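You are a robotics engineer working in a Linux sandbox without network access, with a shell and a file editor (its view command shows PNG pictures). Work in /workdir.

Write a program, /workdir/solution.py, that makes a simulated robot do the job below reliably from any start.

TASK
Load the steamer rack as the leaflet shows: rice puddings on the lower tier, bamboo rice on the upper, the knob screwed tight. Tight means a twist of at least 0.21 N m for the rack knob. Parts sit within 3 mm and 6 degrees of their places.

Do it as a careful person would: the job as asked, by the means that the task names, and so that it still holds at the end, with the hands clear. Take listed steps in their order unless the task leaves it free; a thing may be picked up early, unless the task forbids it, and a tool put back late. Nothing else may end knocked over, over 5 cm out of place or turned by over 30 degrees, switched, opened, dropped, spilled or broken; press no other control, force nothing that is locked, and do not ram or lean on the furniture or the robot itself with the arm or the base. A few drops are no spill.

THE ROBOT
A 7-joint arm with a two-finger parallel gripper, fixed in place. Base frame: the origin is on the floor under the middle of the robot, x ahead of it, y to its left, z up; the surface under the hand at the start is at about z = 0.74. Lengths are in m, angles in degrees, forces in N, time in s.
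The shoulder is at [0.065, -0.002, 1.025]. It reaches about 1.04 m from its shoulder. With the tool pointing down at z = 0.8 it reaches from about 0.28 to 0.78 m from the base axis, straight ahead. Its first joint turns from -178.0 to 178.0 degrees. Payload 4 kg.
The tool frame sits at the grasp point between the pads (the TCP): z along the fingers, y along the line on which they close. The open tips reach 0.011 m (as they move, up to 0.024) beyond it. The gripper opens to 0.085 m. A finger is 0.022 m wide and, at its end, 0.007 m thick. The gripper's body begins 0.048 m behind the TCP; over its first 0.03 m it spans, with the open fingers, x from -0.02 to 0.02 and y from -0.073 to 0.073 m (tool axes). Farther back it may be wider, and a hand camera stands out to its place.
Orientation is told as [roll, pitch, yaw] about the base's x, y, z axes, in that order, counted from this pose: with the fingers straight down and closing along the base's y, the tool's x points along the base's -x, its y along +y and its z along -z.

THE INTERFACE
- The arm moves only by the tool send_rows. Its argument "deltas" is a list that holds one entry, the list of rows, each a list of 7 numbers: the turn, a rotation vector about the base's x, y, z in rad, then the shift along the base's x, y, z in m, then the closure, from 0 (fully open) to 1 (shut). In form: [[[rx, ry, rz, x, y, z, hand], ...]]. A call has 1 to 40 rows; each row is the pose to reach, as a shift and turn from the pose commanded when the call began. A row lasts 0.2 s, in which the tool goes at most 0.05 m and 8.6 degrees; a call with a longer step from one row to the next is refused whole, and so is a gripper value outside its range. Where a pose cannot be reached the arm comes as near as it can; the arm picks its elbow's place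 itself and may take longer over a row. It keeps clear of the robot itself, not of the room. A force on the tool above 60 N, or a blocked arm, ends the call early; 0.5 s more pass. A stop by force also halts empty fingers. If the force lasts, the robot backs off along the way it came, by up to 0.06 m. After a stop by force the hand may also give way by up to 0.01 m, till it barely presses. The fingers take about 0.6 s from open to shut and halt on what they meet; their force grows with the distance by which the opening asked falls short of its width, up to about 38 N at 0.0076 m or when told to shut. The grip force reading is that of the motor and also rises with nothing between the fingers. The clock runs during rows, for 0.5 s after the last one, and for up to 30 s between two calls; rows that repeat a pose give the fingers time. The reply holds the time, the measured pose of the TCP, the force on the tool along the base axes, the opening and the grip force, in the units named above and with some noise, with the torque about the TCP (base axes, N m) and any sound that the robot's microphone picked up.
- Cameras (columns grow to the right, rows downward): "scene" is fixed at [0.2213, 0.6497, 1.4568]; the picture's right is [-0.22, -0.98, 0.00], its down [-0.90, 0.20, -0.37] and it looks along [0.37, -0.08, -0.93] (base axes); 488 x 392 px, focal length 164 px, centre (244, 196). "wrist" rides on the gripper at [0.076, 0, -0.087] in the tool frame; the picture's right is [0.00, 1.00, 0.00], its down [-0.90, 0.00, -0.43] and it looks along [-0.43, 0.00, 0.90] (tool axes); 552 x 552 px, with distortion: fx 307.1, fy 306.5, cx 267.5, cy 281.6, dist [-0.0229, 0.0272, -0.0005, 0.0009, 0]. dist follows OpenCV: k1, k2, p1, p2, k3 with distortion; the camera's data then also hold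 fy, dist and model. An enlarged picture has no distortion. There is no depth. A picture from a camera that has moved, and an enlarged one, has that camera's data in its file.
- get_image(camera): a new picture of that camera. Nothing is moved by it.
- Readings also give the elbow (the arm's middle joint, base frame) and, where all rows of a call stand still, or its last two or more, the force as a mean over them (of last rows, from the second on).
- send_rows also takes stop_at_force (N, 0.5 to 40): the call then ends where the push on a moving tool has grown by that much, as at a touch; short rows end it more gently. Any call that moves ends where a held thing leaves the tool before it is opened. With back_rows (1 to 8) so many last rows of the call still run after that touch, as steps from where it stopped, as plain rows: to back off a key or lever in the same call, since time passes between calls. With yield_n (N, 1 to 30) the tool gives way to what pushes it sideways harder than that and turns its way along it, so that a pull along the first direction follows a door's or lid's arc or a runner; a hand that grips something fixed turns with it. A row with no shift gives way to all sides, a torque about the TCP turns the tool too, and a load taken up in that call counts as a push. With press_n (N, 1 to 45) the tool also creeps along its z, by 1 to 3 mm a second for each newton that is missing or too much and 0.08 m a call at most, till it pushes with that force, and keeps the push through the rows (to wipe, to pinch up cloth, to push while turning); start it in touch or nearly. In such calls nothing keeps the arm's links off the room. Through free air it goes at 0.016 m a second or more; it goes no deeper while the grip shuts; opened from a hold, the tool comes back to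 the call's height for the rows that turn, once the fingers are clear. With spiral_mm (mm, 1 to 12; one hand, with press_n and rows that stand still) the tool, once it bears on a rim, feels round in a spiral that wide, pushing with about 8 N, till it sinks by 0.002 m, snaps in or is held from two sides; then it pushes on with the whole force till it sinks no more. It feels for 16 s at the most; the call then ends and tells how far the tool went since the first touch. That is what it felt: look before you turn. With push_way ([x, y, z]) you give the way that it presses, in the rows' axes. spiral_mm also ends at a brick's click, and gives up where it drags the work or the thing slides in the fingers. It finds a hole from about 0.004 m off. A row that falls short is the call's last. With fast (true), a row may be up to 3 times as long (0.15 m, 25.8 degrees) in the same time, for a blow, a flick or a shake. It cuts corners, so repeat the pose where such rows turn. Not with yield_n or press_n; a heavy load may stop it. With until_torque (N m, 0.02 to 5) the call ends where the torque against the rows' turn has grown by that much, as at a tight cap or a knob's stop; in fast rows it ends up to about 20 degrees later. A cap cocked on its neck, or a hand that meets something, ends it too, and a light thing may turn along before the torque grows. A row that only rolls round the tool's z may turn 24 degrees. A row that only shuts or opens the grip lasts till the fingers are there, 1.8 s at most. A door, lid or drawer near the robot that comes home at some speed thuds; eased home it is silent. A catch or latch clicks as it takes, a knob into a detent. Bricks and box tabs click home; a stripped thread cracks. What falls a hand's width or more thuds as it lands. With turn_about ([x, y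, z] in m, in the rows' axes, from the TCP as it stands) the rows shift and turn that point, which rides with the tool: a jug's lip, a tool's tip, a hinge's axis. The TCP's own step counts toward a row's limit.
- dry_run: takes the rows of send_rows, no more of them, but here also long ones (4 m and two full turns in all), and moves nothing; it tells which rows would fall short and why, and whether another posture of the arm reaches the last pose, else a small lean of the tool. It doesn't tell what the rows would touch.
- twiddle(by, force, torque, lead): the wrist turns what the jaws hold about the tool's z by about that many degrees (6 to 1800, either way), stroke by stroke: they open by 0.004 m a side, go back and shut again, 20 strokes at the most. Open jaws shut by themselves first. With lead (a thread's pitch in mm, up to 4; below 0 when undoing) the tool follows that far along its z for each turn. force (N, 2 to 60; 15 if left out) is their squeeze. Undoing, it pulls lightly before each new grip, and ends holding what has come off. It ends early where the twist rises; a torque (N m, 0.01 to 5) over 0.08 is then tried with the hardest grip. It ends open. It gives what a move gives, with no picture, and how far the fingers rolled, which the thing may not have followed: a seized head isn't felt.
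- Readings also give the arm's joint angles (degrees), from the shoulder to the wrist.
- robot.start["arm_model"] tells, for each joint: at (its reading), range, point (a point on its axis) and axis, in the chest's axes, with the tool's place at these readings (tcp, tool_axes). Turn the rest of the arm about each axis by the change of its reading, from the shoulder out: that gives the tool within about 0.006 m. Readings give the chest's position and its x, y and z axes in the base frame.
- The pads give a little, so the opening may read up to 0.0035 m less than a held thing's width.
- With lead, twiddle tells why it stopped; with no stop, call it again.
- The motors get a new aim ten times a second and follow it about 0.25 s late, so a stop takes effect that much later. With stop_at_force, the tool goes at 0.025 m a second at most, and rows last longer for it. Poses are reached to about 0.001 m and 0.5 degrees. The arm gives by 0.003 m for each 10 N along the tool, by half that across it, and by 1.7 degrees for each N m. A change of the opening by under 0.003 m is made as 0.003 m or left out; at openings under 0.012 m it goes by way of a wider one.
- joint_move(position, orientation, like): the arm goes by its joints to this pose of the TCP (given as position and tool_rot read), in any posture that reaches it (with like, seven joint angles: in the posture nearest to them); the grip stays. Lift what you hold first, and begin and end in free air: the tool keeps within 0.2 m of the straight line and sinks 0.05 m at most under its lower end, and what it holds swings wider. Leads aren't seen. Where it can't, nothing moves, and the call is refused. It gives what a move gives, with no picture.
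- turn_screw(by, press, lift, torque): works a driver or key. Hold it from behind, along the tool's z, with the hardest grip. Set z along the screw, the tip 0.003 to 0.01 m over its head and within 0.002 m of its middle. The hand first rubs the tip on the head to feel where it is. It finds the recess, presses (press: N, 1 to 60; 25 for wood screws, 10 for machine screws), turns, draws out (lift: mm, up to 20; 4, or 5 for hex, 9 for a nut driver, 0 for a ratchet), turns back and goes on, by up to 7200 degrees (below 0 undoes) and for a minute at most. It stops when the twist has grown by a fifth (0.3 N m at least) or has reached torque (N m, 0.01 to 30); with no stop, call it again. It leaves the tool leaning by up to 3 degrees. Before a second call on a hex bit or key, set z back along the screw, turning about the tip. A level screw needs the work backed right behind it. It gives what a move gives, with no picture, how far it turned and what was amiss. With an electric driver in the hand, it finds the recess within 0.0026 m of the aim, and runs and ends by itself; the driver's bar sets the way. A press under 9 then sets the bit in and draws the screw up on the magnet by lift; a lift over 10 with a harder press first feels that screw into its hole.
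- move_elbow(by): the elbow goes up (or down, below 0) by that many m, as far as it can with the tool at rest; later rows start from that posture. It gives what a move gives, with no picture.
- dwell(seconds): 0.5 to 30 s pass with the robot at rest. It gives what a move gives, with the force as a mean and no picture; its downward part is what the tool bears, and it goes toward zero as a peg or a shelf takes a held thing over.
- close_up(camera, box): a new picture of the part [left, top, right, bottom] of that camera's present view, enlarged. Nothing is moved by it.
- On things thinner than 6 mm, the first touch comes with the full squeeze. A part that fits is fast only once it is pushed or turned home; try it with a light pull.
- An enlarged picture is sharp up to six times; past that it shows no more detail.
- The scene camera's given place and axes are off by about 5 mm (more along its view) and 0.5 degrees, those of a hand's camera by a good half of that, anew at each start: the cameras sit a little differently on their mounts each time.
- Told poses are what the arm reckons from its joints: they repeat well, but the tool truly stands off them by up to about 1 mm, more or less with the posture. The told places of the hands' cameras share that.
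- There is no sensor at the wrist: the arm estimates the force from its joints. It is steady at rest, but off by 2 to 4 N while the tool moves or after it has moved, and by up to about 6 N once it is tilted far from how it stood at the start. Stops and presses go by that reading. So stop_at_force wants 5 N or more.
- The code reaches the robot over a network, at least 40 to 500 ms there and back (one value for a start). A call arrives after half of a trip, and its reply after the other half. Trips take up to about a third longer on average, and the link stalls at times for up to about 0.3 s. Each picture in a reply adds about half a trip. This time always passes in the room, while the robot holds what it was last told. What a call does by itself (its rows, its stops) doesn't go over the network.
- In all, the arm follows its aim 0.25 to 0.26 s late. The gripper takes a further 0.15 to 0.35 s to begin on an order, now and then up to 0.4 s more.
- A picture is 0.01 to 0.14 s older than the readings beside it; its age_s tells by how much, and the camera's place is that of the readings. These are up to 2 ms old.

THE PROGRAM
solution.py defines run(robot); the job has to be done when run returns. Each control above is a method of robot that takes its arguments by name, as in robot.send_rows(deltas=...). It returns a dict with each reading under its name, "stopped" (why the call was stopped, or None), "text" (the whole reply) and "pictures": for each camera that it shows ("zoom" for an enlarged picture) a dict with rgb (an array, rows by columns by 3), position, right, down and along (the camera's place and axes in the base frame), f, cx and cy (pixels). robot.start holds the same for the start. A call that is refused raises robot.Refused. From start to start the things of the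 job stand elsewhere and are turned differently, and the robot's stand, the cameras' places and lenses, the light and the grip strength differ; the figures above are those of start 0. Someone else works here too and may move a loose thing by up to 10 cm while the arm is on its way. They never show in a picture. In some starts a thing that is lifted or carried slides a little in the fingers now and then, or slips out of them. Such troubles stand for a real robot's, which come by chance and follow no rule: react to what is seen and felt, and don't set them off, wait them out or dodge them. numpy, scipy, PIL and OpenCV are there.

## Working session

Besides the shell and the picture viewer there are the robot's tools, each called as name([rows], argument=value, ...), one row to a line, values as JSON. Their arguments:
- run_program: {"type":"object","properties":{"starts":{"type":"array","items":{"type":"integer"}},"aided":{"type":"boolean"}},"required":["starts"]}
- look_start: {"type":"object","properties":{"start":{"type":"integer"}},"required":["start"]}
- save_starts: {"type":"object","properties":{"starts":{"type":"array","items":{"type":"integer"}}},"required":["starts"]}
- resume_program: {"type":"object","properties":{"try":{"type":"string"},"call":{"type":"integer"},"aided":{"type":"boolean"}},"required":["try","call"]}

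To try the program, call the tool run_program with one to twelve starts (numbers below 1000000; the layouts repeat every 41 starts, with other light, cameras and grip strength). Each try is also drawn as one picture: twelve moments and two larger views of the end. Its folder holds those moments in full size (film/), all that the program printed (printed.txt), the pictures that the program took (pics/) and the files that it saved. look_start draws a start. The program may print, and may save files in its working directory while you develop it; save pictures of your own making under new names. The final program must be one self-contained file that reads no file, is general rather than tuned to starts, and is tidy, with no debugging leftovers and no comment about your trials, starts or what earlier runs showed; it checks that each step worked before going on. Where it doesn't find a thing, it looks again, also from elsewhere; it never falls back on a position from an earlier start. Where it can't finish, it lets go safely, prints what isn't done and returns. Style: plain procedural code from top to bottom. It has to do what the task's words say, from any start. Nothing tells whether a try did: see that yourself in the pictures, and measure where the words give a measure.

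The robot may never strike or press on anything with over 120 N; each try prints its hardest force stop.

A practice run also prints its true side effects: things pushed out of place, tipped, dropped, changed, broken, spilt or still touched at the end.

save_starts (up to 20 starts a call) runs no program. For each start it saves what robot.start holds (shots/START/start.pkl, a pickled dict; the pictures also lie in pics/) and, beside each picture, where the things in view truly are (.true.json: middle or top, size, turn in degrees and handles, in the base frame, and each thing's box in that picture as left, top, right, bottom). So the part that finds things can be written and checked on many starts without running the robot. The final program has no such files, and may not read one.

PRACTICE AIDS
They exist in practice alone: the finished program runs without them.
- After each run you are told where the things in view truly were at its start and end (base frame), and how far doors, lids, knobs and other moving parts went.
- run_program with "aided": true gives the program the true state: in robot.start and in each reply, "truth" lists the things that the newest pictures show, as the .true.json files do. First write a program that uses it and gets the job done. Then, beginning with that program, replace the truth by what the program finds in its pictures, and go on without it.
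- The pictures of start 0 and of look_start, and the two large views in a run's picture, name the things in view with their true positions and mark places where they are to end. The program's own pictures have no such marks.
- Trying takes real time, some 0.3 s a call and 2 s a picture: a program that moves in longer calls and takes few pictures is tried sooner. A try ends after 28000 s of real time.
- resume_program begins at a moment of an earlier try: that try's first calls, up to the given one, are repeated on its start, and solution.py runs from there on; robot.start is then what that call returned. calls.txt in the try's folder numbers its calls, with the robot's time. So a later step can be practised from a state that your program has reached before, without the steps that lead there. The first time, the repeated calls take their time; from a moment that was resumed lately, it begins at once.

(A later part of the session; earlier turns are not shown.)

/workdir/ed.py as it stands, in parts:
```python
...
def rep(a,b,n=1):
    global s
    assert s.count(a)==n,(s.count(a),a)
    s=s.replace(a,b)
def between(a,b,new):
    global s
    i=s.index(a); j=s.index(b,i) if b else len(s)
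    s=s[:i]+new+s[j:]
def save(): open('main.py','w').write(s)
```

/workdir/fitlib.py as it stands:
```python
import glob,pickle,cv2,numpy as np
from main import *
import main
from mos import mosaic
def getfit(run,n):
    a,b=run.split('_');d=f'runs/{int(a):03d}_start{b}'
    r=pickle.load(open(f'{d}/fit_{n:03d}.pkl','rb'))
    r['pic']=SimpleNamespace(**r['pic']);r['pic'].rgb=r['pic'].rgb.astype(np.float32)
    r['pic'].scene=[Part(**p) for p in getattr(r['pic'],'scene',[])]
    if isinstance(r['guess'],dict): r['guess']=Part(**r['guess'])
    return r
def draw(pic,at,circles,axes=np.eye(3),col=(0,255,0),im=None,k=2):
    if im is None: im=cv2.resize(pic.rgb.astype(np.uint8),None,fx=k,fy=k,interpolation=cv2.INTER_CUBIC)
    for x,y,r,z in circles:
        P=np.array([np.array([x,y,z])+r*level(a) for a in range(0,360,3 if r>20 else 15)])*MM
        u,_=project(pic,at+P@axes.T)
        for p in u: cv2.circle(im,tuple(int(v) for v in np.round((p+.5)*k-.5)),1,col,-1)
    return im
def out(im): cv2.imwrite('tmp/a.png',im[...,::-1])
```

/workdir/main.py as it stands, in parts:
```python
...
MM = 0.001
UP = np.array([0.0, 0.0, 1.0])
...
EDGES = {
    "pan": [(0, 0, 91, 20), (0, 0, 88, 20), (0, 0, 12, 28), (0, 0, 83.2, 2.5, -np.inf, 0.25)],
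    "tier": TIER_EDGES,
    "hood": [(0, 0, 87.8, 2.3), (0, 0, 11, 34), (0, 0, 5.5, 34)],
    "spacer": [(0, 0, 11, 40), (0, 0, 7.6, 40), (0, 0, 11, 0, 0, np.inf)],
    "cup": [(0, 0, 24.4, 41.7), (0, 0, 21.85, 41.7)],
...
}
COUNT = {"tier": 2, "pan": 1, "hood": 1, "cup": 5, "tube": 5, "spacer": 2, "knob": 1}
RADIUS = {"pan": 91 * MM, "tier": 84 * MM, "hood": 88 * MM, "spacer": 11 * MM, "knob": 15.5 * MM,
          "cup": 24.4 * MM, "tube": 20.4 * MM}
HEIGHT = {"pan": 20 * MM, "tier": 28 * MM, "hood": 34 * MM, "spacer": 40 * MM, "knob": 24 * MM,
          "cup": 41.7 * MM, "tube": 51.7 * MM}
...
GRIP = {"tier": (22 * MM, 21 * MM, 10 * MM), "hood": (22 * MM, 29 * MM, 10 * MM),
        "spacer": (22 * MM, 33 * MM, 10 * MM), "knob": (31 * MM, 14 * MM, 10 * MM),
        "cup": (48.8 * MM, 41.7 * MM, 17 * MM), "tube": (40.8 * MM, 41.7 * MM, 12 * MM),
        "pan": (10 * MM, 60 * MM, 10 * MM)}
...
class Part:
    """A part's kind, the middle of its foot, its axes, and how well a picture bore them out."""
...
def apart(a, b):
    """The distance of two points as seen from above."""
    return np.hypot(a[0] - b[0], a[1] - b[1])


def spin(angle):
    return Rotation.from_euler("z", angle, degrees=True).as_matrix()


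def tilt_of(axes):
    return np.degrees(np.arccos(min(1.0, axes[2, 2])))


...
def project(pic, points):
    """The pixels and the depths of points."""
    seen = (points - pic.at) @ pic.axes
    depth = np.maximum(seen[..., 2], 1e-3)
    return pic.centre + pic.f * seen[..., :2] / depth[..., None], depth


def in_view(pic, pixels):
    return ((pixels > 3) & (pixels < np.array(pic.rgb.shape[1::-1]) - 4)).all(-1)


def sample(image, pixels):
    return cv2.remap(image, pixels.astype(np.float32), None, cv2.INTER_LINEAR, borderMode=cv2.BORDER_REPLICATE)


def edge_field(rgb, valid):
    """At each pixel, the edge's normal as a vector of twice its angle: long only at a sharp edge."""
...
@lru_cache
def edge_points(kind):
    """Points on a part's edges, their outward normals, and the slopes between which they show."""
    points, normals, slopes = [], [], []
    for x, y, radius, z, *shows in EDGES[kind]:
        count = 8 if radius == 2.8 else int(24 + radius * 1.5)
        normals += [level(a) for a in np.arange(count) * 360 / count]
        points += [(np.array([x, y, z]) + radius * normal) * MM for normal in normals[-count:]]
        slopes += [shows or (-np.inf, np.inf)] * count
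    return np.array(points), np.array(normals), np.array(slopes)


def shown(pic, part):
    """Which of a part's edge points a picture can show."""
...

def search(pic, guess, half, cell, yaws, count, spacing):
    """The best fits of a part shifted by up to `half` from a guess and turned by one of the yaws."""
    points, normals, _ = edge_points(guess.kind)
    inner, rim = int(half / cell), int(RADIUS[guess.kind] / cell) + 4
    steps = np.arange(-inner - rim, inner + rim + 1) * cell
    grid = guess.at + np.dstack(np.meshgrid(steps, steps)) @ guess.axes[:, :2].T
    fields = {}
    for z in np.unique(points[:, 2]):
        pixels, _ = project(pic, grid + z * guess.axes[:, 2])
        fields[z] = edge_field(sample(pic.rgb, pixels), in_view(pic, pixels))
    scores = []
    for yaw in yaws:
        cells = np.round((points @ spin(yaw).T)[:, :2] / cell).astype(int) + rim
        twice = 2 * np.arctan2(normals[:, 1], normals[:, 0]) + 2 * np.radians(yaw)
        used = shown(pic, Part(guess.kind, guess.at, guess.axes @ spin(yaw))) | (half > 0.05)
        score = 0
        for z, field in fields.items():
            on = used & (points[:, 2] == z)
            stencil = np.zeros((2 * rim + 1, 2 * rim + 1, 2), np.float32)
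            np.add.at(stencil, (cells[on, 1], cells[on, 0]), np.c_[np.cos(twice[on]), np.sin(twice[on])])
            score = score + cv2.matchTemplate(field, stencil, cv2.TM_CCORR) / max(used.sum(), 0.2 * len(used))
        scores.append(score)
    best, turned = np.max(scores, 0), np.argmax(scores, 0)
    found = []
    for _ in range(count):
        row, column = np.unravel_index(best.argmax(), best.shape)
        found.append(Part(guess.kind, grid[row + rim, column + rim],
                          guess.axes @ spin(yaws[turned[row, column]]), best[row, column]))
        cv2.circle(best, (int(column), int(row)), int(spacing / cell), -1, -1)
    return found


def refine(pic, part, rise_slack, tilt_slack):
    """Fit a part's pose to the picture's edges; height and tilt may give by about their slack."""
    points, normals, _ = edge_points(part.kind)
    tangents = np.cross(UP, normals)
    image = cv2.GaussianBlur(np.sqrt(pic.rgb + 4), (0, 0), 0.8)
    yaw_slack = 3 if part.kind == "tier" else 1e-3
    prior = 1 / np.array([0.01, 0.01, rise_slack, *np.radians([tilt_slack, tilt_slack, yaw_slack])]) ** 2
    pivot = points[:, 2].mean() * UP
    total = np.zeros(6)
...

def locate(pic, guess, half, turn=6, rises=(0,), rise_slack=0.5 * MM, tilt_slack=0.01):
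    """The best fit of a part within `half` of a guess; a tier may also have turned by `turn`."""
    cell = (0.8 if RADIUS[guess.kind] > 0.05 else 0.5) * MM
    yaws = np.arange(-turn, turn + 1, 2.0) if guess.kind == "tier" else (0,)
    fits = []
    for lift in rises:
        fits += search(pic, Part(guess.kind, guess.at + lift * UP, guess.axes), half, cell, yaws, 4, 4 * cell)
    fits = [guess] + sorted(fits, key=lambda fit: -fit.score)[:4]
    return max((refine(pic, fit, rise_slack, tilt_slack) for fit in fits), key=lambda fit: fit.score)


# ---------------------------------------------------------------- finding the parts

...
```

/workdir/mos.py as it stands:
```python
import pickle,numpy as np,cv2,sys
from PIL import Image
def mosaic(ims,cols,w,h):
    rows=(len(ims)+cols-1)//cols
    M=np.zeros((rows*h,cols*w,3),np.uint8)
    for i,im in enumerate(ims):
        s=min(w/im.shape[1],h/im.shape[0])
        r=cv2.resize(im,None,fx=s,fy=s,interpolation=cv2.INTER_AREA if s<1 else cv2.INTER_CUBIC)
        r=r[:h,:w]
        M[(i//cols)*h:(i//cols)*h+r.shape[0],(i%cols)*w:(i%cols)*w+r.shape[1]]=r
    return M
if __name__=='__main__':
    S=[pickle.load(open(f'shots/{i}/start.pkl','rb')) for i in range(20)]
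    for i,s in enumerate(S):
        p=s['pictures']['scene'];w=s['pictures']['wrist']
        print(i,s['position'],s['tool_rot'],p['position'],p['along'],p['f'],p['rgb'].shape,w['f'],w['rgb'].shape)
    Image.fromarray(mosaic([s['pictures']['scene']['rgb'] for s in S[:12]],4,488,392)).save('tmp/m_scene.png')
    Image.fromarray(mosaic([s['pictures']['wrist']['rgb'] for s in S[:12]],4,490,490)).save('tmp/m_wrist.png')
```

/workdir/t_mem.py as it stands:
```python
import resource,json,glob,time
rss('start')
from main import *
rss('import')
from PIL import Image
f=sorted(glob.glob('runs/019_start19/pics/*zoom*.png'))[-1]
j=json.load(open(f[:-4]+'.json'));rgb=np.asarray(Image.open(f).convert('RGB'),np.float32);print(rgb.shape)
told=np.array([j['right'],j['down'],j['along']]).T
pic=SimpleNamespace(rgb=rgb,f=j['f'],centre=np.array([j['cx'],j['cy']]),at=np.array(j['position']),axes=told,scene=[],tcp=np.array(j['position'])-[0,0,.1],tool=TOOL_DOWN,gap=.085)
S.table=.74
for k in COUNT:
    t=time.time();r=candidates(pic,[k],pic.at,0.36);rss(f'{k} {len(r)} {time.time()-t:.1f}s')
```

View /workdir/tmp/a.png

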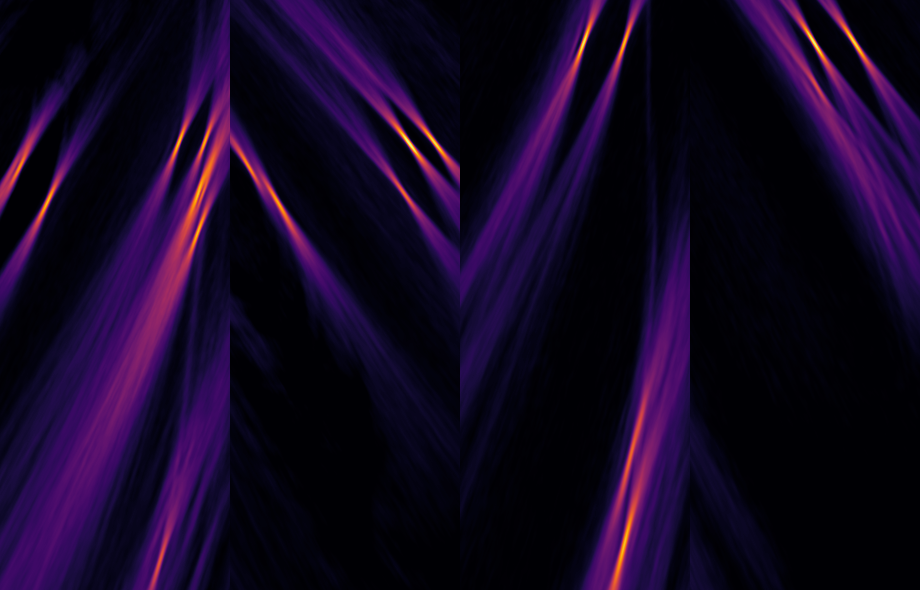

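```bash
cd /workdir && cat > evset.py <<'E'
import glob,re,numpy as np
def cases():
    out=[]
    for d in sorted(glob.glob('runs/01[789]_start*')+glob.glob('runs/02*_start*')):
        run=f"{int(d[5:8])}_{d.split('start')[1]}"
        for l in open(d+'/log.txt'):
            m=re.search(r'FIT#(\d+) (\w+) (\w+) s=([\d.]+) at \((.*?)\) off \((.*?)\) up \((.*?)\).*TRUE d=\((.*?)\) z(-?\d+) tilt(\w+)',l)
            if not m: continue
            v=lambda s:np.array(s.split(),float)
            out.append(dict(run=run,n=int(m[1]),caller=m[2],kind=m[3],s=float(m[4]),at=v(m[5]),off=v(m[6]),up=v(m[7]),d=v(m[8]),z=float(m[9]),tilt=float(m[10]) if m[10]!='None' else 0))
    return out
if __name__=='__main__':
    C=cases()
    for k in('cup','tube','spacer','tier','hood'):
      for c in('check_grip','seen_near'):
        L=[x for x in C if x['kind']==k and x['caller']==c and np.hypot(*x['d'])<20]
        print(k,c,len(L),'tilts',np.bincount([int(x['tilt']) for x in L]),'s p5/p50',np.percentile([x['s'] for x in L],[0,5,50]).round(2))
    for x in C:
        if x['caller'] in('check_grip','seen_near') and x['tilt']>=3 and np.hypot(*x['d'])<20: print(x['run'],x['n'],x['caller'],x['kind'],x['s'],'off',x['off'],'up',x['up'],'d',x['d'],'T',x['tilt'])
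E
python evset.py
```

```text
cup check_grip 254 tilts [198  45   0   3   6   0   0   0   0   0   1   0   0   0   0   1] s p5/p50 [0.64 0.76 0.82]
cup seen_near 127 tilts [62 27 17 18  1  0  0  0  0  0  0  1  0  0  0  1] s p5/p50 [0.7  0.86 0.92]
tube check_grip 250 tilts [211  39] s p5/p50 [0.75 0.79 0.85]
tube seen_near 125 tilts [73 22 17 13] s p5/p50 [0.89 0.9  0.94]
spacer check_grip 50 tilts [26 22  2] s p5/p50 [0.71 0.72 0.81]
spacer seen_near 49 tilts [49] s p5/p50 [0.77 0.82 0.87]
tier check_grip 54 tilts [48  6] s p5/p50 [0.34 0.36 0.62]
tier seen_near 52 tilts [52] s p5/p50 [0.42 0.83 0.85]
hood check_grip 23 tilts [19  4] s p5/p50 [0.61 0.63 0.72]
hood seen_near 23 tilts [17  6] s p5/p50 [0.69 0.7  0.78]
17_1 37 seen_near cup 0.91 off [-0.5 -0.5 -1.4] up [0.8 2.8] d [-2.  -1.9] T 3.0
17_1 85 seen_near tube 0.95 off [-0.9 -0.8 -1.3] up [0.2 2.5] d [-1.3 -1.7] T 3.0
17_12 17 check_grip cup 0.76 off [-2.1 -0.6 -0.8] up [2.8 1.2] d [-2.2 -0.2] T 3.0
17_12 41 check_grip cup 0.76 off [-1.8  0.1  0.3] up [ 2.6 -1. ] d [-2.5  1.4] T 3.0
17_13 26 seen_near cup 0.92 off [ 0.2  0.2 -1.3] up [3.  0.7] d [-2.   2.2] T 3.0
17_13 34 seen_near cup 0.92 off [-0.4 -0.6 -1.9] up [ 2.6 -0.8] d [-1.5  2.5] T 3.0
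17_21 22 seen_near cup 0.89 off [ 0.6 -0.4 -1.8] up [0.1 2.8] d [ 0.8 -1.6] T 3.0
17_21 30 seen_near cup 0.94 off [ 0.8 -0.5 -1.6] up [1.9 3. ] d [ 0.5 -1.5] T 3.0
17_21 38 seen_near cup 0.91 off [-1.  -0.4 -1.3] up [0.5 3.4] d [ 0.7 -1.2] T 3.0
17_21 78 seen_near tube 0.92 off [ 0.3 -0.1 -2. ] up [2.5 1.4] d [-0.4 -1.6] T 3.0
17_36 18 seen_near cup 0.89 off [ 0. -1. -2.] up [-0.4  3. ] d [-0.5 -2.9] T 3.0
17_36 26 seen_near cup 0.92 off [-0.4 -0.8 -1.8] up [1.5 2.6] d [-0.7 -2.4] T 3.0
17_36 34 seen_near cup 0.93 off [ 0.1 -0.2 -2.1] up [-0.4  3.3] d [ 0.4 -3.5] T 3.0
18_1 95 seen_near tube 0.93 off [-1.2 -0.2 -1.6] up [0.5 2.8] d [-1.1 -1.6] T 3.0
18_21 79 seen_near tube 0.93 off [ 0.6  0.5 -2.6] up [2.9 1. ] d [-0.8 -0.4] T 3.0
18_21 88 seen_near tube 0.9 off [-1.2 -0.6 -0.5] up [1.9 1.9] d [-0.  -1.1] T 3.0
18_21 97 seen_near tube 0.93 off [ 0.3 -0.8 -1. ] up [2.9 1.4] d [-0.1 -0.7] T 3.0
18_9 29 check_grip cup 0.78 off [1.1 2.3 1.5] up [-2. -3.] d [-0.2  1.8] T 4.0
19_14 40 seen_near cup 0.89 off [-0.5  0.2 -0.6] up [2.6 0.1] d [-2.3  1.2] T 3.0
19_18 17 check_grip cup 0.64 off [-0.7 -2.1 -0.5] up [0.1 0.9] d [-0.8 -0.5] T 4.0
19_18 20 check_grip cup 0.65 off [-2.8  0.  -0.1] up [-0.3  1.2] d [-3.6 -0.9] T 4.0
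19_18 21 seen_near cup 0.7 off [-2.3  3.8 -2.9] up [3.7 0.7] d [-3.4  0.2] T 11.0
19_18 24 check_grip cup 0.65 off [-1.4 -1.3 -0.2] up [4.2 1.7] d [-4.9 -0.1] T 10.0
19_18 25 seen_near cup 0.73 off [ 6.1 -5.1  5.5] up [-2.6  8.7] d [ 2.3 -6.4] T 15.0
19_18 28 check_grip cup 0.72 off [ 4.8 -3.4  2.5] up [-5.3  9.7] d [ 8.1 -9.1] T 15.0
19_18 39 seen_near cup 0.9 off [-0.4  0.1 -1.5] up [1.2 2.3] d [-1.8 -2.5] T 3.0
19_18 44 check_grip cup 0.68 off [-3.1 -0.8  0.1] up [0.6 0.8] d [-2.7 -0.6] T 4.0
19_18 47 check_grip cup 0.8 off [ 0.  -1.7  1.4] up [3.5 2.5] d [-2.6 -3.2] T 4.0
19_18 48 seen_near cup 0.96 off [ 0.6  0.  -1.8] up [3.  2.1] d [-1.6 -2.7] T 4.0
19_18 57 seen_near cup 0.94 off [-1.  -0.  -1.4] up [1.4 2.8] d [-2.  -2.7] T 3.0
19_18 71 check_grip cup 0.64 off [0.3 0.5 0.4] up [-0.4  0.4] d [-1.8 -0.1] T 4.0
19_18 74 check_grip cup 0.83 off [ 2.  -2.1  3. ] up [-3.2  1.2] d [ 0.1 -2.3] T 3.0
19_20 77 seen_near tube 0.91 off [ 0.   0.7 -2. ] up [0.4 2.8] d [ 1.2 -1.1] T 3.0
19_20 86 seen_near tube 0.94 off [ 0.9  0.  -2. ] up [2.2 1.8] d [ 0.6 -0.8] T 3.0
19_20 95 seen_near tube 0.94 off [ 0.1  0.4 -0.7] up [1.7 2.2] d [ 0.9 -0.3] T 3.0
19_22 21 seen_near cup 0.92 off [ 0.5 -0.6 -2.3] up [0.4 2.9] d [0.2 0.7] T 3.0
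19_22 30 seen_near cup 0.94 off [-0.6 -0.3 -0.8] up [1.3 2.5] d [-0.2  0. ] T 3.0
19_22 39 seen_near cup 0.95 off [-0.3 -0.8 -1.5] up [-0.1  3.4] d [-0.2  0. ] T 3.0
19_22 86 seen_near tube 0.93 off [ 0.2 -0.6 -0.7] up [1.7 2.2] d [-0.6  0.8] T 3.0
19_3 25 seen_near cup 0.94 off [ 0.5 -0.1 -2.4] up [2.5 0.7] d [-0.4 -1. ] T 3.0
19_3 34 seen_near cup 0.9 off [-0.   0.1 -1.6] up [1.8 2.1] d [-0.1 -1.3] T 3.0
19_3 43 seen_near cup 0.92 off [ 0.3  0.1 -1.9] up [3.  0.7] d [-0.2 -1.1] T 3.0
19_3 81 seen_near tube 0.94 off [-0.2  1.2 -2. ] up [0.3 2.6] d [ 1.  -1.3] T 3.0
19_3 90 seen_near tube 0.92 off [-0.3  0.1 -0.9] up [0.9 2.1] d [-0.2 -2.3] T 3.0
19_3 99 seen_near tube 0.9 off [-1.2 -0.1 -1.2] up [0.2 2.8] d [ 0.1 -1.7] T 3.0
```

```bash
cd /workdir && cp main.py main_v2.py && cat > e1.py <<'E'
from ed import *
rep('''COUNT = {"tier": 2,''','''# Further edges, which are made out only from close by: foot, band, node and filling.
FINE_EDGES = {
    "cup": [(0, 0, 20.1, 0.5, 0.25, np.inf), (0, 0, 23.7, 32.6, 0.25, np.inf), (0, 0, 23.8, 36.7, 0.25, np.inf),
            (0, 0, 21.5, 36.4, -np.inf, 0), (0, 0, 8.75, 35.7, -0.7, np.inf)],
    "tube": [(0, 0, 20.4, 1.6, 0.15, np.inf), (0, 0, 21, 10.3, 0.15, np.inf), (0, 0, 16.5, 47.5, -np.inf, 0)],
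}
COUNT = {"tier": 2,''')
rep('''def edge_points(kind):''','''def edge_points(kind, fine=True):''')
rep('''*shows in EDGES[kind]:''','''*shows in EDGES[kind] + (FINE_EDGES.get(kind, []) if fine else []):''')
between('''def search(pic, guess''','''def refine(''','''def search(pic, guess, half, cell, yaws, count, spacing):
    """The best fits of a part shifted by up to `half` from a guess and turned by one of the yaws."""
    close = half < 0.05
    points, normals, _ = edge_points(guess.kind, close)
    inner, rim = int(half / cell), int(RADIUS[guess.kind] / cell) + 4
    steps = np.arange(-inner - rim, inner + rim + 1) * cell
    grid = guess.at + np.dstack(np.meshgrid(steps, steps)) @ guess.axes[:, :2].T
    fields = {}
    for z in np.unique(points[:, 2]):
        pixels, _ = project(pic, grid + z * guess.axes[:, 2])
        fields[z] = edge_field(sample(pic.rgb, pixels), in_view(pic, pixels))
    best, turned = np.float32(-1), 0
    for yaw in yaws:
        cells = np.round((points @ spin(yaw).T)[:, :2] / cell).astype(int) + rim
        twice = 2 * np.arctan2(normals[:, 1], normals[:, 0]) + 2 * np.radians(yaw)
        used = shown(pic, Part(guess.kind, guess.at, guess.axes @ spin(yaw))) if close else np.ones(len(points), bool)
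        score = 0
        for z, field in fields.items():
            on = used & (points[:, 2] == z)
            stencil = np.zeros((2 * rim + 1, 2 * rim + 1, 2), np.float32)
            np.add.at(stencil, (cells[on, 1], cells[on, 0]), np.c_[np.cos(twice[on]), np.sin(twice[on])])
            score = score + cv2.matchTemplate(field, stencil, cv2.TM_CCORR) / max(used.sum(), 0.2 * len(used))
        best, turned = np.maximum(best, score), np.where(score > best, yaw, turned)
    found = []
    for _ in range(count):
        row, column = np.unravel_index(best.argmax(), best.shape)
        found.append(Part(guess.kind, grid[row + rim, column + rim],
                          guess.axes @ spin(turned[row, column]), best[row, column]))
        cv2.circle(best, (int(column), int(row)), int(spacing / cell), -1, -1)
    return found


''')
between('''def locate(''','''# ---------------------------------------------------------------- finding''','''def locate(pic, guess, half, turn=6, rises=(0,), swings=(0,), rise_slack=0.5 * MM, tilt_slack=0.01):
    """The best fit of a part within `half` of a guess, risen or swung between the pads by one of these amounts.

    A tier is not tried swung, but turned by up to `turn`.
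    """
    cell = (0.8 if RADIUS[guess.kind] > 0.05 else 0.5) * MM
    yaws, swings = (np.arange(-turn, turn + 1, 2.0), (0,)) if guess.kind == "tier" else ((0,), swings)
    fits = []
    for swing in swings:
        axes = Rotation.from_rotvec(np.radians(swing) * pic.tool[:, 1]).as_matrix() @ guess.axes
        foot = guess.at + GRIP[guess.kind][1] * (guess.axes - axes)[:, 2]
        for lift in rises:
            fits += search(pic, Part(guess.kind, foot + lift * UP, axes), half, cell, yaws, 4, 4 * cell)
    fits = [guess] + sorted(fits, key=lambda fit: -fit.score)[:4]
    return max((refine(pic, fit, rise_slack, tilt_slack) for fit in fits), key=lambda fit: fit.score)


''')
save()
E
cat ed.py; python e1.py && python t_mem.py 2>/dev/null
```

```text
s=open('main.py').read()
def rep(a,b,n=1):
    global s
    assert s.count(a)==n,(s.count(a),a)
    s=s.replace(a,b)
def between(a,b,new):
    global s
    i=s.index(a); j=s.index(b,i) if b else len(s)
    s=s[:i]+new+s[j:]
def save(): open('main.py','w').write(s)
start 12 MB peak 12 now
import 89 MB peak 89 now
(552, 552, 3)
tier 1 1.7s 159 MB peak 110 now
pan 1 0.3s 170 MB peak 124 now
hood 1 0.2s 170 MB peak 118 now
cup 5 0.3s 196 MB peak 132 now
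tube 5 0.2s 199 MB peak 115 now
spacer 2 0.4s 203 MB peak 128 now
knob 0 0.4s 203 MB peak 128 now
```

```bash
cd /workdir && cat > t_fine.py <<'E'
import sys,time,random
from fitlib import *
from evset import cases
cv2.setNumThreads(1)
C=cases();random.seed(1)
kind,caller,N=sys.argv[1],sys.argv[2],int(sys.argv[3])
L=[x for x in C if x['kind']==kind and x['caller']==caller and np.hypot(*x['d'])<20 and x['run'][:2] in('17','18','19')]
hard=[x for x in L if x['tilt']>=(3 if caller=='check_grip' else 5)]
L=hard+random.sample([x for x in L if x not in hard],N)
rows=[];t=time.time()
for x in L:
    r=getfit(x['run'],x['n']);k=dict(r['k'])
    if caller!='approach': k['swings']=eval(sys.argv[4])
    if len(sys.argv)>5: k.update(eval(sys.argv[5]))
    f=locate(r['pic'],r['guess'],*r['a'],**k);o=Part(**r['fit'])
    tc=x['at'][:2]-x['d'];h=HEIGHT[kind]/2
    e=lambda p:(p.at+h*p.axes[:,2])[:2]*1000-tc
    rows.append((o.score,f.score,tilt_of(o.axes)-x['tilt'],tilt_of(f.axes)-x['tilt'],np.hypot(*e(o)),np.hypot(*e(f)),(f.at[2]-o.at[2])*1000,apart(f.at,o.at)*1000))
    if x in hard or rows[-1][-1]>1.2: print(x['run'],x['n'],f"T{x['tilt']:.0f} old s{o.score:.2f} tilt {tilt_of(o.axes):.1f} e{e(o).round(1)} | new s{f.score:.2f} tilt {tilt_of(f.axes):.1f} e{e(f).round(1)} dz {rows[-1][-2]:.1f} dxy {rows[-1][-1]:.1f}")
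R=np.array(rows[len(hard):]);np.set_printoptions(suppress=True,linewidth=200)
print(kind,caller,'cols s_old s_new dtilt_old dtilt_new e_old e_new dz dxy', f'{(time.time()-t)/len(L):.2f}s');print(np.percentile(R,[0,50,100],axis=0).round(2))
E
(python t_fine.py cup check_grip 40 "range(-12,13,4)" > tmp/o1 2>&1 & python t_fine.py cup seen_near 40 "range(-12,13,6)" > tmp/o2 2>&1; wait); cat tmp/o1 tmp/o2
```

```text
17_12 17 T3 old s0.76 tilt 3.0 e[-1.2  0.2] | new s0.79 tilt 3.1 e[-1.3  0.4] dz 0.2 dxy 0.3
17_12 41 T3 old s0.76 tilt 2.8 e[-1.5  1.1] | new s0.80 tilt 2.8 e[-1.5  1.1] dz 0.0 dxy 0.0
18_9 29 T4 old s0.78 tilt 3.6 e[-0.9  0.7] | new s0.84 tilt 3.6 e[-0.8  0.6] dz 0.2 dxy 0.2
19_18 17 T4 old s0.64 tilt 0.9 e[-0.7 -0.2] | new s0.84 tilt 3.9 e[-0.8 -1.8] dz 2.1 dxy 2.6
19_18 20 T4 old s0.65 tilt 1.2 e[-3.7 -0.5] | new s0.85 tilt 3.8 e[-1.5 -1.6] dz 1.8 dxy 2.2
19_18 24 T10 old s0.65 tilt 4.6 e[-3.3  0.5] | new s0.88 tilt 10.2 e[-1.4 -1.7] dz 4.1 dxy 6.9
19_18 28 T15 old s0.72 tilt 11.1 e[ 6.2 -5.6] | new s0.85 tilt 14.9 e[-0.8 -2. ] dz -5.2 dxy 6.4
19_18 44 T4 old s0.68 tilt 0.9 e[-2.5 -0.3] | new s0.86 tilt 4.2 e[-0.6 -1.9] dz 1.9 dxy 2.4
19_18 47 T4 old s0.80 tilt 4.3 e[-1.4 -2.3] | new s0.83 tilt 4.2 e[-1.3 -2.4] dz 0.1 dxy 0.2
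19_18 71 T4 old s0.64 tilt 0.6 e[-1.9 -0. ] | new s0.82 tilt 3.8 e[-0.6 -2. ] dz 3.0 dxy 3.4
19_18 74 T3 old s0.83 tilt 3.4 e[-1.  -1.9] | new s0.86 tilt 3.4 e[-1. -2.] dz 0.1 dxy 0.1
cup check_grip cols s_old s_new dtilt_old dtilt_new e_old e_new dz dxy 1.72s
[[ 0.74  0.78 -0.58 -0.63  0.41  0.37 -0.03  0.01]
 [ 0.82  0.85  0.16  0.19  1.31  1.34  0.08  0.12]
 [ 0.88  0.89  0.69  0.69  2.27  2.39  0.2   0.3 ]]
19_18 21 T11 old s0.70 tilt 3.7 e[-2.   0.4] | new s0.88 tilt 10.6 e[-1.  -2.4] dz 4.0 dxy 7.1
19_18 25 T15 old s0.73 tilt 9.1 e[ 1.3 -3.2] | new s0.89 tilt 15.2 e[-1.4 -1.7] dz -2.1 dxy 0.6
cup seen_near cols s_old s_new dtilt_old dtilt_new e_old e_new dz dxy 1.07s
[[ 0.86  0.87 -0.47 -0.51  0.19  0.17 -0.21  0.03]
 [ 0.92  0.9   0.07  0.1   1.34  1.38 -0.11  0.17]
 [ 0.96  0.95  0.57  0.54  2.39  2.6   0.05  0.36]]
```

```bash
cd /workdir && ( (python t_fine.py tube check_grip 30 "range(-12,13,4)"; python t_fine.py tube seen_near 30 "range(-12,13,6)"; python t_fine.py cup approach 80 0; python t_fine.py hood check_grip 20 "range(-12,13,4)" ) > tmp/o1 2>&1 & (python t_fine.py spacer check_grip 45 "range(-12,13,4)"; python t_fine.py spacer seen_near 30 "range(-12,13,6)"; python t_fine.py tube approach 80 0; python t_fine.py hood seen_near 15 "range(-12,13,6)"; python t_fine.py tier check_grip 10 "range(-12,13,6)" ) > tmp/o2 2>&1; wait); cat tmp/o1 tmp/o2
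```

```text
tube check_grip cols s_old s_new dtilt_old dtilt_new e_old e_new dz dxy 1.16s
[[ 0.81  0.76 -0.45 -0.56  0.26  0.34 -0.08  0.09]
 [ 0.87  0.83  0.26  0.24  1.24  1.3   0.16  0.3 ]
 [ 0.92  0.89  0.56  0.57  2.73  2.47  0.27  0.56]]
17_13 82 T1 old s0.95 tilt 0.9 e[-0.4  2. ] | new s0.90 tilt 1.6 e[-0.9  0.8] dz 1.2 dxy 2.0
19_18 122 T0 old s0.92 tilt 0.4 e[-1.3 -1.5] | new s0.88 tilt 2.5 e[-0.9 -3.5] dz 1.8 dxy 3.0
19_17 95 T1 old s0.91 tilt 1.4 e[1.4 0.9] | new s0.89 tilt 2.9 e[-0.4  1.5] dz 1.7 dxy 2.8
17_10 90 T0 old s0.93 tilt 0.0 e[ 0.4 -0.2] | new s0.90 tilt 2.0 e[ 1.  -1.9] dz 1.6 dxy 2.8
17_29 83 T0 old s0.92 tilt 0.4 e[1.4 1.5] | new s0.86 tilt 2.5 e[-0.5  0.8] dz 1.8 dxy 3.0
17_13 66 T1 old s0.93 tilt 0.9 e[-1.2  2.1] | new s0.89 tilt 2.0 e[0.8 2.6] dz 1.7 dxy 3.1
19_3 81 T3 old s0.94 tilt 2.7 e[ 1.1 -0.1] | new s0.92 tilt 2.3 e[0.3 0.7] dz 1.0 dxy 1.8
18_2 95 T2 old s0.93 tilt 1.9 e[0.1 0.5] | new s0.89 tilt 3.0 e[-1.6 -0.3] dz 1.7 dxy 2.7
18_9 104 T0 old s0.96 tilt 0.1 e[-1.2  0.6] | new s0.93 tilt 2.4 e[-0.4 -1.5] dz 2.1 dxy 3.4
18_10 108 T0 old s0.94 tilt 0.2 e[0.2 0.5] | new s0.90 tilt 1.8 e[-1.3  0.1] dz 1.4 dxy 2.4
19_17 77 T1 old s0.96 tilt 0.5 e[0.4 0.4] | new s0.95 tilt 1.1 e[0.6 1.7] dz 1.1 dxy 1.9
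17_21 78 T3 old s0.92 tilt 2.9 e[ 0.7 -1. ] | new s0.93 tilt 1.9 e[ 3.1 -1.1] dz 2.1 dxy 3.9
17_12 82 T2 old s0.94 tilt 2.1 e[-1.2  1.3] | new s0.89 tilt 4.4 e[-3.4 -0. ] dz 2.4 dxy 3.8
18_21 97 T3 old s0.93 tilt 3.2 e[ 1.2 -0. ] | new s0.92 tilt 3.4 e[ 1.9 -1.3] dz 1.3 dxy 2.2
17_1 93 T0 old s0.94 tilt 0.2 e[-1.  -0.5] | new s0.89 tilt 2.7 e[-0.2 -2.6] dz 2.1 dxy 3.4
18_2 77 T2 old s0.95 tilt 1.7 e[0.5 0.4] | new s0.93 tilt 1.1 e[-0.6  1.7] dz 1.3 dxy 2.5
18_8 95 T1 old s0.93 tilt 0.7 e[ 0.2 -1.6] | new s0.89 tilt 2.4 e[-1.5 -2.1] dz 1.5 dxy 2.6
19_22 77 T2 old s0.94 tilt 1.8 e[-0.2  1.2] | new s0.94 tilt 0.6 e[0.6 2. ] dz 1.0 dxy 1.8
19_16 104 T0 old s0.96 tilt 0.1 e[-0.2  1.1] | new s0.94 tilt 2.5 e[ 0.8 -1.1] dz 2.1 dxy 3.5
17_1 69 T2 old s0.91 tilt 1.9 e[-0.9 -0.4] | new s0.86 tilt 1.1 e[-1.5  0.7] dz 1.0 dxy 2.0
19_20 113 T0 old s0.96 tilt 0.3 e[1.4 0.4] | new s0.90 tilt 2.6 e[-0.5 -0.8] dz 2.1 dxy 3.4
17_29 99 T0 old s0.94 tilt 0.2 e[1.7 0.7] | new s0.90 tilt 1.7 e[ 1.5 -0.6] dz 1.1 dxy 2.0
17_21 102 T0 old s0.95 tilt 0.3 e[ 0.6 -0.8] | new s0.91 tilt 2.3 e[-1.2 -1.2] dz 1.7 dxy 2.8
tube seen_near cols s_old s_new dtilt_old dtilt_new e_old e_new dz dxy 0.76s
[[ 0.91  0.85 -0.51 -1.4   0.31  0.38 -0.38  0.39]
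 [ 0.94  0.9   0.09  0.91  1.2   1.64  1.34  2.45]
 [ 0.96  0.95  0.45  2.67  2.4   3.63  2.43  3.93]]
cup approach cols s_old s_new dtilt_old dtilt_new e_old e_new dz dxy 0.41s
[[ 0.84  0.79  0.    0.    0.49  0.51 -0.11  0.  ]
 [ 0.96  0.91  0.    0.    1.42  1.42 -0.03  0.02]
 [ 0.99  0.95  0.    0.    2.63  2.64  0.05  0.06]]
17_21 109 T0 old s0.63 tilt 0.7 e[-2.1 -0.5] | new s0.67 tilt 1.4 e[0.3 0.1] dz -0.4 dxy 2.7
18_21 124 T0 old s0.63 tilt 0.8 e[-2.2 -0.1] | new s0.65 tilt 1.7 e[0.2 0.5] dz -0.3 dxy 2.8
18_10 127 T1 old s0.77 tilt 1.0 e[-0.8  0. ] | new s0.73 tilt 0.8 e[ 0.7 -0.3] dz -0.3 dxy 1.4
hood check_grip cols s_old s_new dtilt_old dtilt_new e_old e_new dz dxy 1.67s
[[ 0.61  0.61 -0.42 -0.21  0.36  0.36 -0.48  0.  ]
 [ 0.74  0.72  0.42  0.42  1.84  1.57  0.    0.  ]
 [ 0.82  0.82  1.01  1.73  3.15  3.23  0.36  2.83]]
spacer check_grip cols s_old s_new dtilt_old dtilt_new e_old e_new dz dxy 0.58s
[[ 0.71  0.71 -0.52 -0.52  0.35  0.35 -0.05  0.  ]
 [ 0.81  0.81  0.08  0.16  1.33  1.33  0.    0.01]
 [ 0.92  0.92  1.48  1.67  2.52  2.52  0.02  0.23]]
18_7 118 T0 old s0.93 tilt 0.2 e[-0.8 -1.4] | new s0.98 tilt 1.3 e[ 0.6 -2.2] dz -0.8 dxy 2.0
17_12 54 T0 old s0.82 tilt 0.6 e[-1.3  0.1] | new s0.85 tilt 0.5 e[-1.2  1.6] dz -0.8 dxy 1.9
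19_16 62 T0 old s0.84 tilt 0.3 e[-0.2  0.4] | new s0.85 tilt 0.7 e[-0.1  1.5] dz -0.6 dxy 1.4
spacer seen_near cols s_old s_new dtilt_old dtilt_new e_old e_new dz dxy 0.48s
[[ 0.79  0.79  0.05  0.05  0.4   0.44 -0.83  0.  ]
 [ 0.86  0.87  0.25  0.36  1.43  1.49  0.    0.03]
 [ 0.93  0.98  1.46  1.46  3.23  3.26  0.14  2.05]]
tube approach cols s_old s_new dtilt_old dtilt_new e_old e_new dz dxy 0.39s
[[ 0.92  0.86  0.    0.    0.45  0.45 -0.18  0.  ]
 [ 0.96  0.92  0.    0.    1.4   1.41  0.05  0.08]
 [ 0.98  0.96  0.    0.    2.46  2.54  0.26  0.21]]
hood seen_near cols s_old s_new dtilt_old dtilt_new e_old e_new dz dxy 0.99s
[[ 0.69  0.69 -0.52 -0.52  0.3   0.3   0.    0.  ]
 [ 0.78  0.78  0.29  0.29  1.45  1.45  0.    0.  ]
 [ 0.88  0.88  0.62  0.62  2.99  2.99  0.    0.  ]]
tier check_grip cols s_old s_new dtilt_old dtilt_new e_old e_new dz dxy 2.10s
[[ 0.35  0.35 -0.38 -0.38  0.95  0.95  0.    0.  ]
 [ 0.6   0.6   0.31  0.31  1.69  1.69  0.    0.  ]
 [ 0.65  0.65  0.43  0.43  3.13  3.13  0.    0.  ]]
```

```bash
cd /workdir && cat > t_v.py <<'E'
import sys
from fitlib import *
ims=[]
for a in sys.argv[1:]:
    run,n=a.split(':');r=getfit(run,int(n));k=dict(r['k']);k['swings']=range(-12,13,6);pic=r['pic']
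    f=locate(pic,r['guess'],*r['a'],**k)
    for p in (Part(**r['fit']),f):
        im=pic.rgb.astype(np.uint8).copy();px,_=project(pic,p.at+edge_points(p.kind)[0]@p.axes.T)
        for u in px[shown(pic,p)]: cv2.circle(im,tuple(int(round(v)) for v in u),1,(0,255,0),-1)
        ims.append(cv2.resize(im,(480,480)))
out(np.hstack(ims))
E
python t_v.py 18_9:104 17_21:78
```

```text
(no output)
```

View /workdir/tmp/a.png

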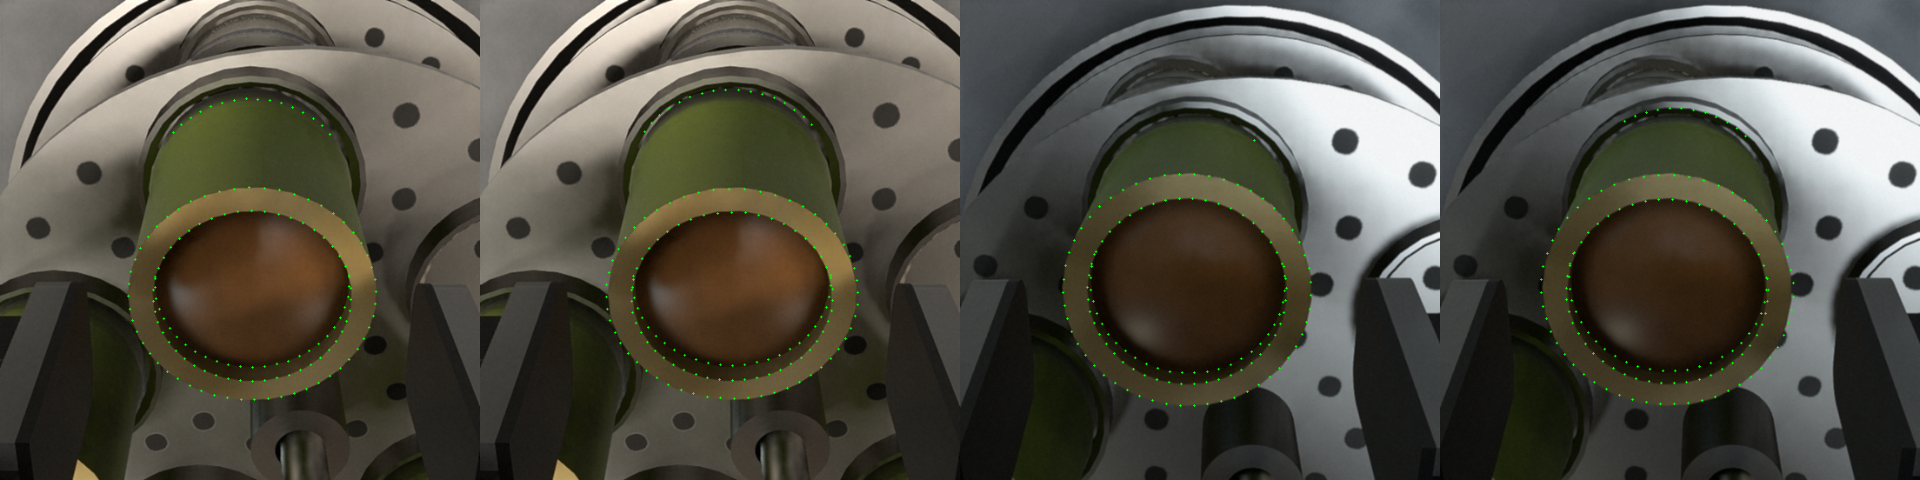

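```bash
cd /workdir && python - <<'E'
from ed import *
rep(''' (0, 0, 21, 10.3, 0.15, np.inf),''','')
rep('''foot, band, node and filling.''','''foot, band and filling.''')
save()
E
( (python t_fine.py tube check_grip 60 "range(-12,13,4)") > tmp/o1 2>&1 & (python t_fine.py tube seen_near 100 "range(-12,13,6)") > tmp/o2 2>&1; wait); cat tmp/o1 tmp/o2
cat > t_knob.py <<'E'
import re,glob
from fitlib import *
for d in sorted(glob.glob('runs/01[89]_start*')):
    run=f"{int(d[5:8])}_{d.split('start')[1]}"
    for l in open(d+'/log.txt'):
        m=re.search(r'FIT#(\d+) (check_grip|seen_near) knob',l)
        if m:
            r=getfit(run,int(m[1]));f=locate(r['pic'],r['guess'],*r['a'],**r['k'],swings=range(-12,13,4 if m[2][0]=='c' else 6));o=Part(**r['fit']);g=r['guess']
            print(run,m[2][:5],f"s {o.score:.2f} {f.score:.2f} tilt {tilt_of(o.axes):.1f} {tilt_of(f.axes):.1f} dxy {apart(o.at,g.at)*1e3:.1f} {apart(f.at,g.at)*1e3:.1f} dz {(o.at-g.at)[2]*1e3:.1f} {(f.at-g.at)[2]*1e3:.1f}")
E
python t_knob.py | sort -k2,2
```

```text
19_16 94 T0 old s0.90 tilt 0.2 e[-0.6  1.5] | new s0.90 tilt 1.5 e[1.2 2.1] dz -1.4 dxy 2.6
19_20 109 T0 old s0.86 tilt 0.3 e[1.7 0.8] | new s0.84 tilt 1.9 e[3.3 1.6] dz -1.4 dxy 2.5
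17_21 98 T0 old s0.85 tilt 0.2 e[ 1.6 -0.6] | new s0.81 tilt 1.6 e[ 3.2 -0.3] dz -1.2 dxy 2.3
19_22 100 T0 old s0.87 tilt 0.0 e[0.6 1.6] | new s0.87 tilt 1.7 e[2.2 2.4] dz -1.3 dxy 2.6
18_2 82 T0 old s0.84 tilt 0.4 e[0.2 0.9] | new s0.84 tilt 2.0 e[-1.6  0.7] dz -1.3 dxy 2.5
19_17 73 T0 old s0.85 tilt 0.3 e[1.2 0.7] | new s0.87 tilt 1.5 e[ 1.  -1.1] dz -1.4 dxy 2.6
18_2 103 T0 old s0.85 tilt 0.5 e[-0.3  0.8] | new s0.84 tilt 2.4 e[-1.3  2.7] dz -1.5 dxy 3.0
tube check_grip cols s_old s_new dtilt_old dtilt_new e_old e_new dz dxy 0.92s
[[ 0.78  0.77 -0.75 -0.59  0.26  0.32 -1.47  0.08]
 [ 0.86  0.84  0.27  0.31  1.37  1.35  0.14  0.31]
 [ 0.92  0.9   0.66  2.44  2.73  3.64  0.29  2.99]]
tube seen_near cols s_old s_new dtilt_old dtilt_new e_old e_new dz dxy 0.65s
[[ 0.89  0.86 -0.51 -0.54  0.31  0.32 -0.29  0.01]
 [ 0.94  0.91  0.13  0.12  1.34  1.33 -0.08  0.14]
 [ 0.97  0.96  0.45  0.51  3.15  3.08  0.13  0.46]]
18_1 check s 0.81 0.81 tilt 1.9 1.8 dxy 1.3 1.4 dz -1.0 -0.9
18_10 check s 0.84 0.84 tilt 1.1 0.9 dxy 3.6 3.3 dz -1.2 -0.9
18_11 check s 0.81 0.81 tilt 1.3 2.1 dxy 0.8 1.4 dz -0.7 -1.1
18_2 check s 0.86 0.86 tilt 1.8 2.5 dxy 1.2 1.5 dz -1.4 -1.8
18_21 check s 0.83 0.83 tilt 1.3 1.3 dxy 2.9 2.9 dz -2.5 -2.5
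18_4 check s 0.89 0.86 tilt 2.0 2.0 dxy 2.3 2.3 dz -1.4 -1.1
18_7 check s 0.89 0.89 tilt 1.4 1.3 dxy 1.8 1.6 dz -1.7 -1.6
18_8 check s 0.80 0.80 tilt 1.2 1.2 dxy 4.7 4.7 dz -0.9 -0.9
18_9 check s 0.87 0.86 tilt 1.6 1.4 dxy 0.2 0.3 dz -0.5 -0.3
19_14 check s 0.85 0.85 tilt 1.0 1.0 dxy 1.2 1.2 dz -2.2 -2.2
19_15 check s 0.85 0.90 tilt 0.5 1.4 dxy 2.6 3.3 dz -1.3 -1.6
19_16 check s 0.85 0.86 tilt 1.8 2.3 dxy 2.1 1.6 dz -1.4 -1.7
19_17 check s 0.86 0.88 tilt 2.1 2.5 dxy 1.3 1.8 dz -2.1 -2.6
19_18 check s 0.89 0.89 tilt 2.2 2.2 dxy 3.6 3.6 dz -1.4 -1.4
19_20 check s 0.86 0.86 tilt 1.3 1.2 dxy 1.7 1.7 dz -0.8 -0.7
19_22 check s 0.83 0.83 tilt 2.1 2.6 dxy 1.2 1.1 dz 0.0 -0.3
19_3 check s 0.88 0.88 tilt 1.6 2.0 dxy 3.6 3.9 dz -1.3 -1.5
18_1 seen_ s 0.71 0.70 tilt 1.8 0.6 dxy 0.2 1.4 dz 1.0 3.1
18_10 seen_ s 0.69 0.68 tilt 1.6 4.0 dxy 0.6 0.7 dz 0.9 0.1
18_11 seen_ s 0.73 0.73 tilt 1.5 1.5 dxy 0.4 0.4 dz 0.8 0.8
18_2 seen_ s 0.78 0.74 tilt 1.4 0.9 dxy 0.6 1.4 dz 1.2 2.8
18_21 seen_ s 0.78 0.77 tilt 1.4 1.2 dxy 0.6 1.0 dz 1.3 2.1
18_4 seen_ s 0.75 0.74 tilt 1.4 2.7 dxy 0.4 0.4 dz 2.1 1.8
18_7 seen_ s 0.84 0.81 tilt 1.4 2.6 dxy 0.5 1.2 dz 1.3 0.9
18_8 seen_ s 0.77 0.74 tilt 1.1 0.7 dxy 0.5 1.2 dz 1.1 2.7
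18_9 seen_ s 0.86 0.86 tilt 1.4 1.4 dxy 0.9 0.9 dz 1.0 1.0
19_14 seen_ s 0.77 0.75 tilt 1.0 0.4 dxy 0.9 1.6 dz 1.6 2.9
19_15 seen_ s 0.71 0.69 tilt 0.7 0.3 dxy 2.2 3.0 dz 3.9 5.0
19_16 seen_ s 0.88 0.89 tilt 1.4 2.6 dxy 1.3 2.0 dz 0.3 -0.4
19_18 seen_ s 0.84 0.82 tilt 1.3 1.0 dxy 0.7 1.1 dz 1.2 1.8
19_20 seen_ s 0.77 0.74 tilt 0.9 0.5 dxy 0.9 1.5 dz 2.1 3.6
19_22 seen_ s 0.82 0.76 tilt 1.1 0.3 dxy 1.1 2.0 dz 2.1 3.7
19_3 seen_ s 0.72 0.71 tilt 0.4 0.3 dxy 2.0 2.7 dz 3.5 4.7
```

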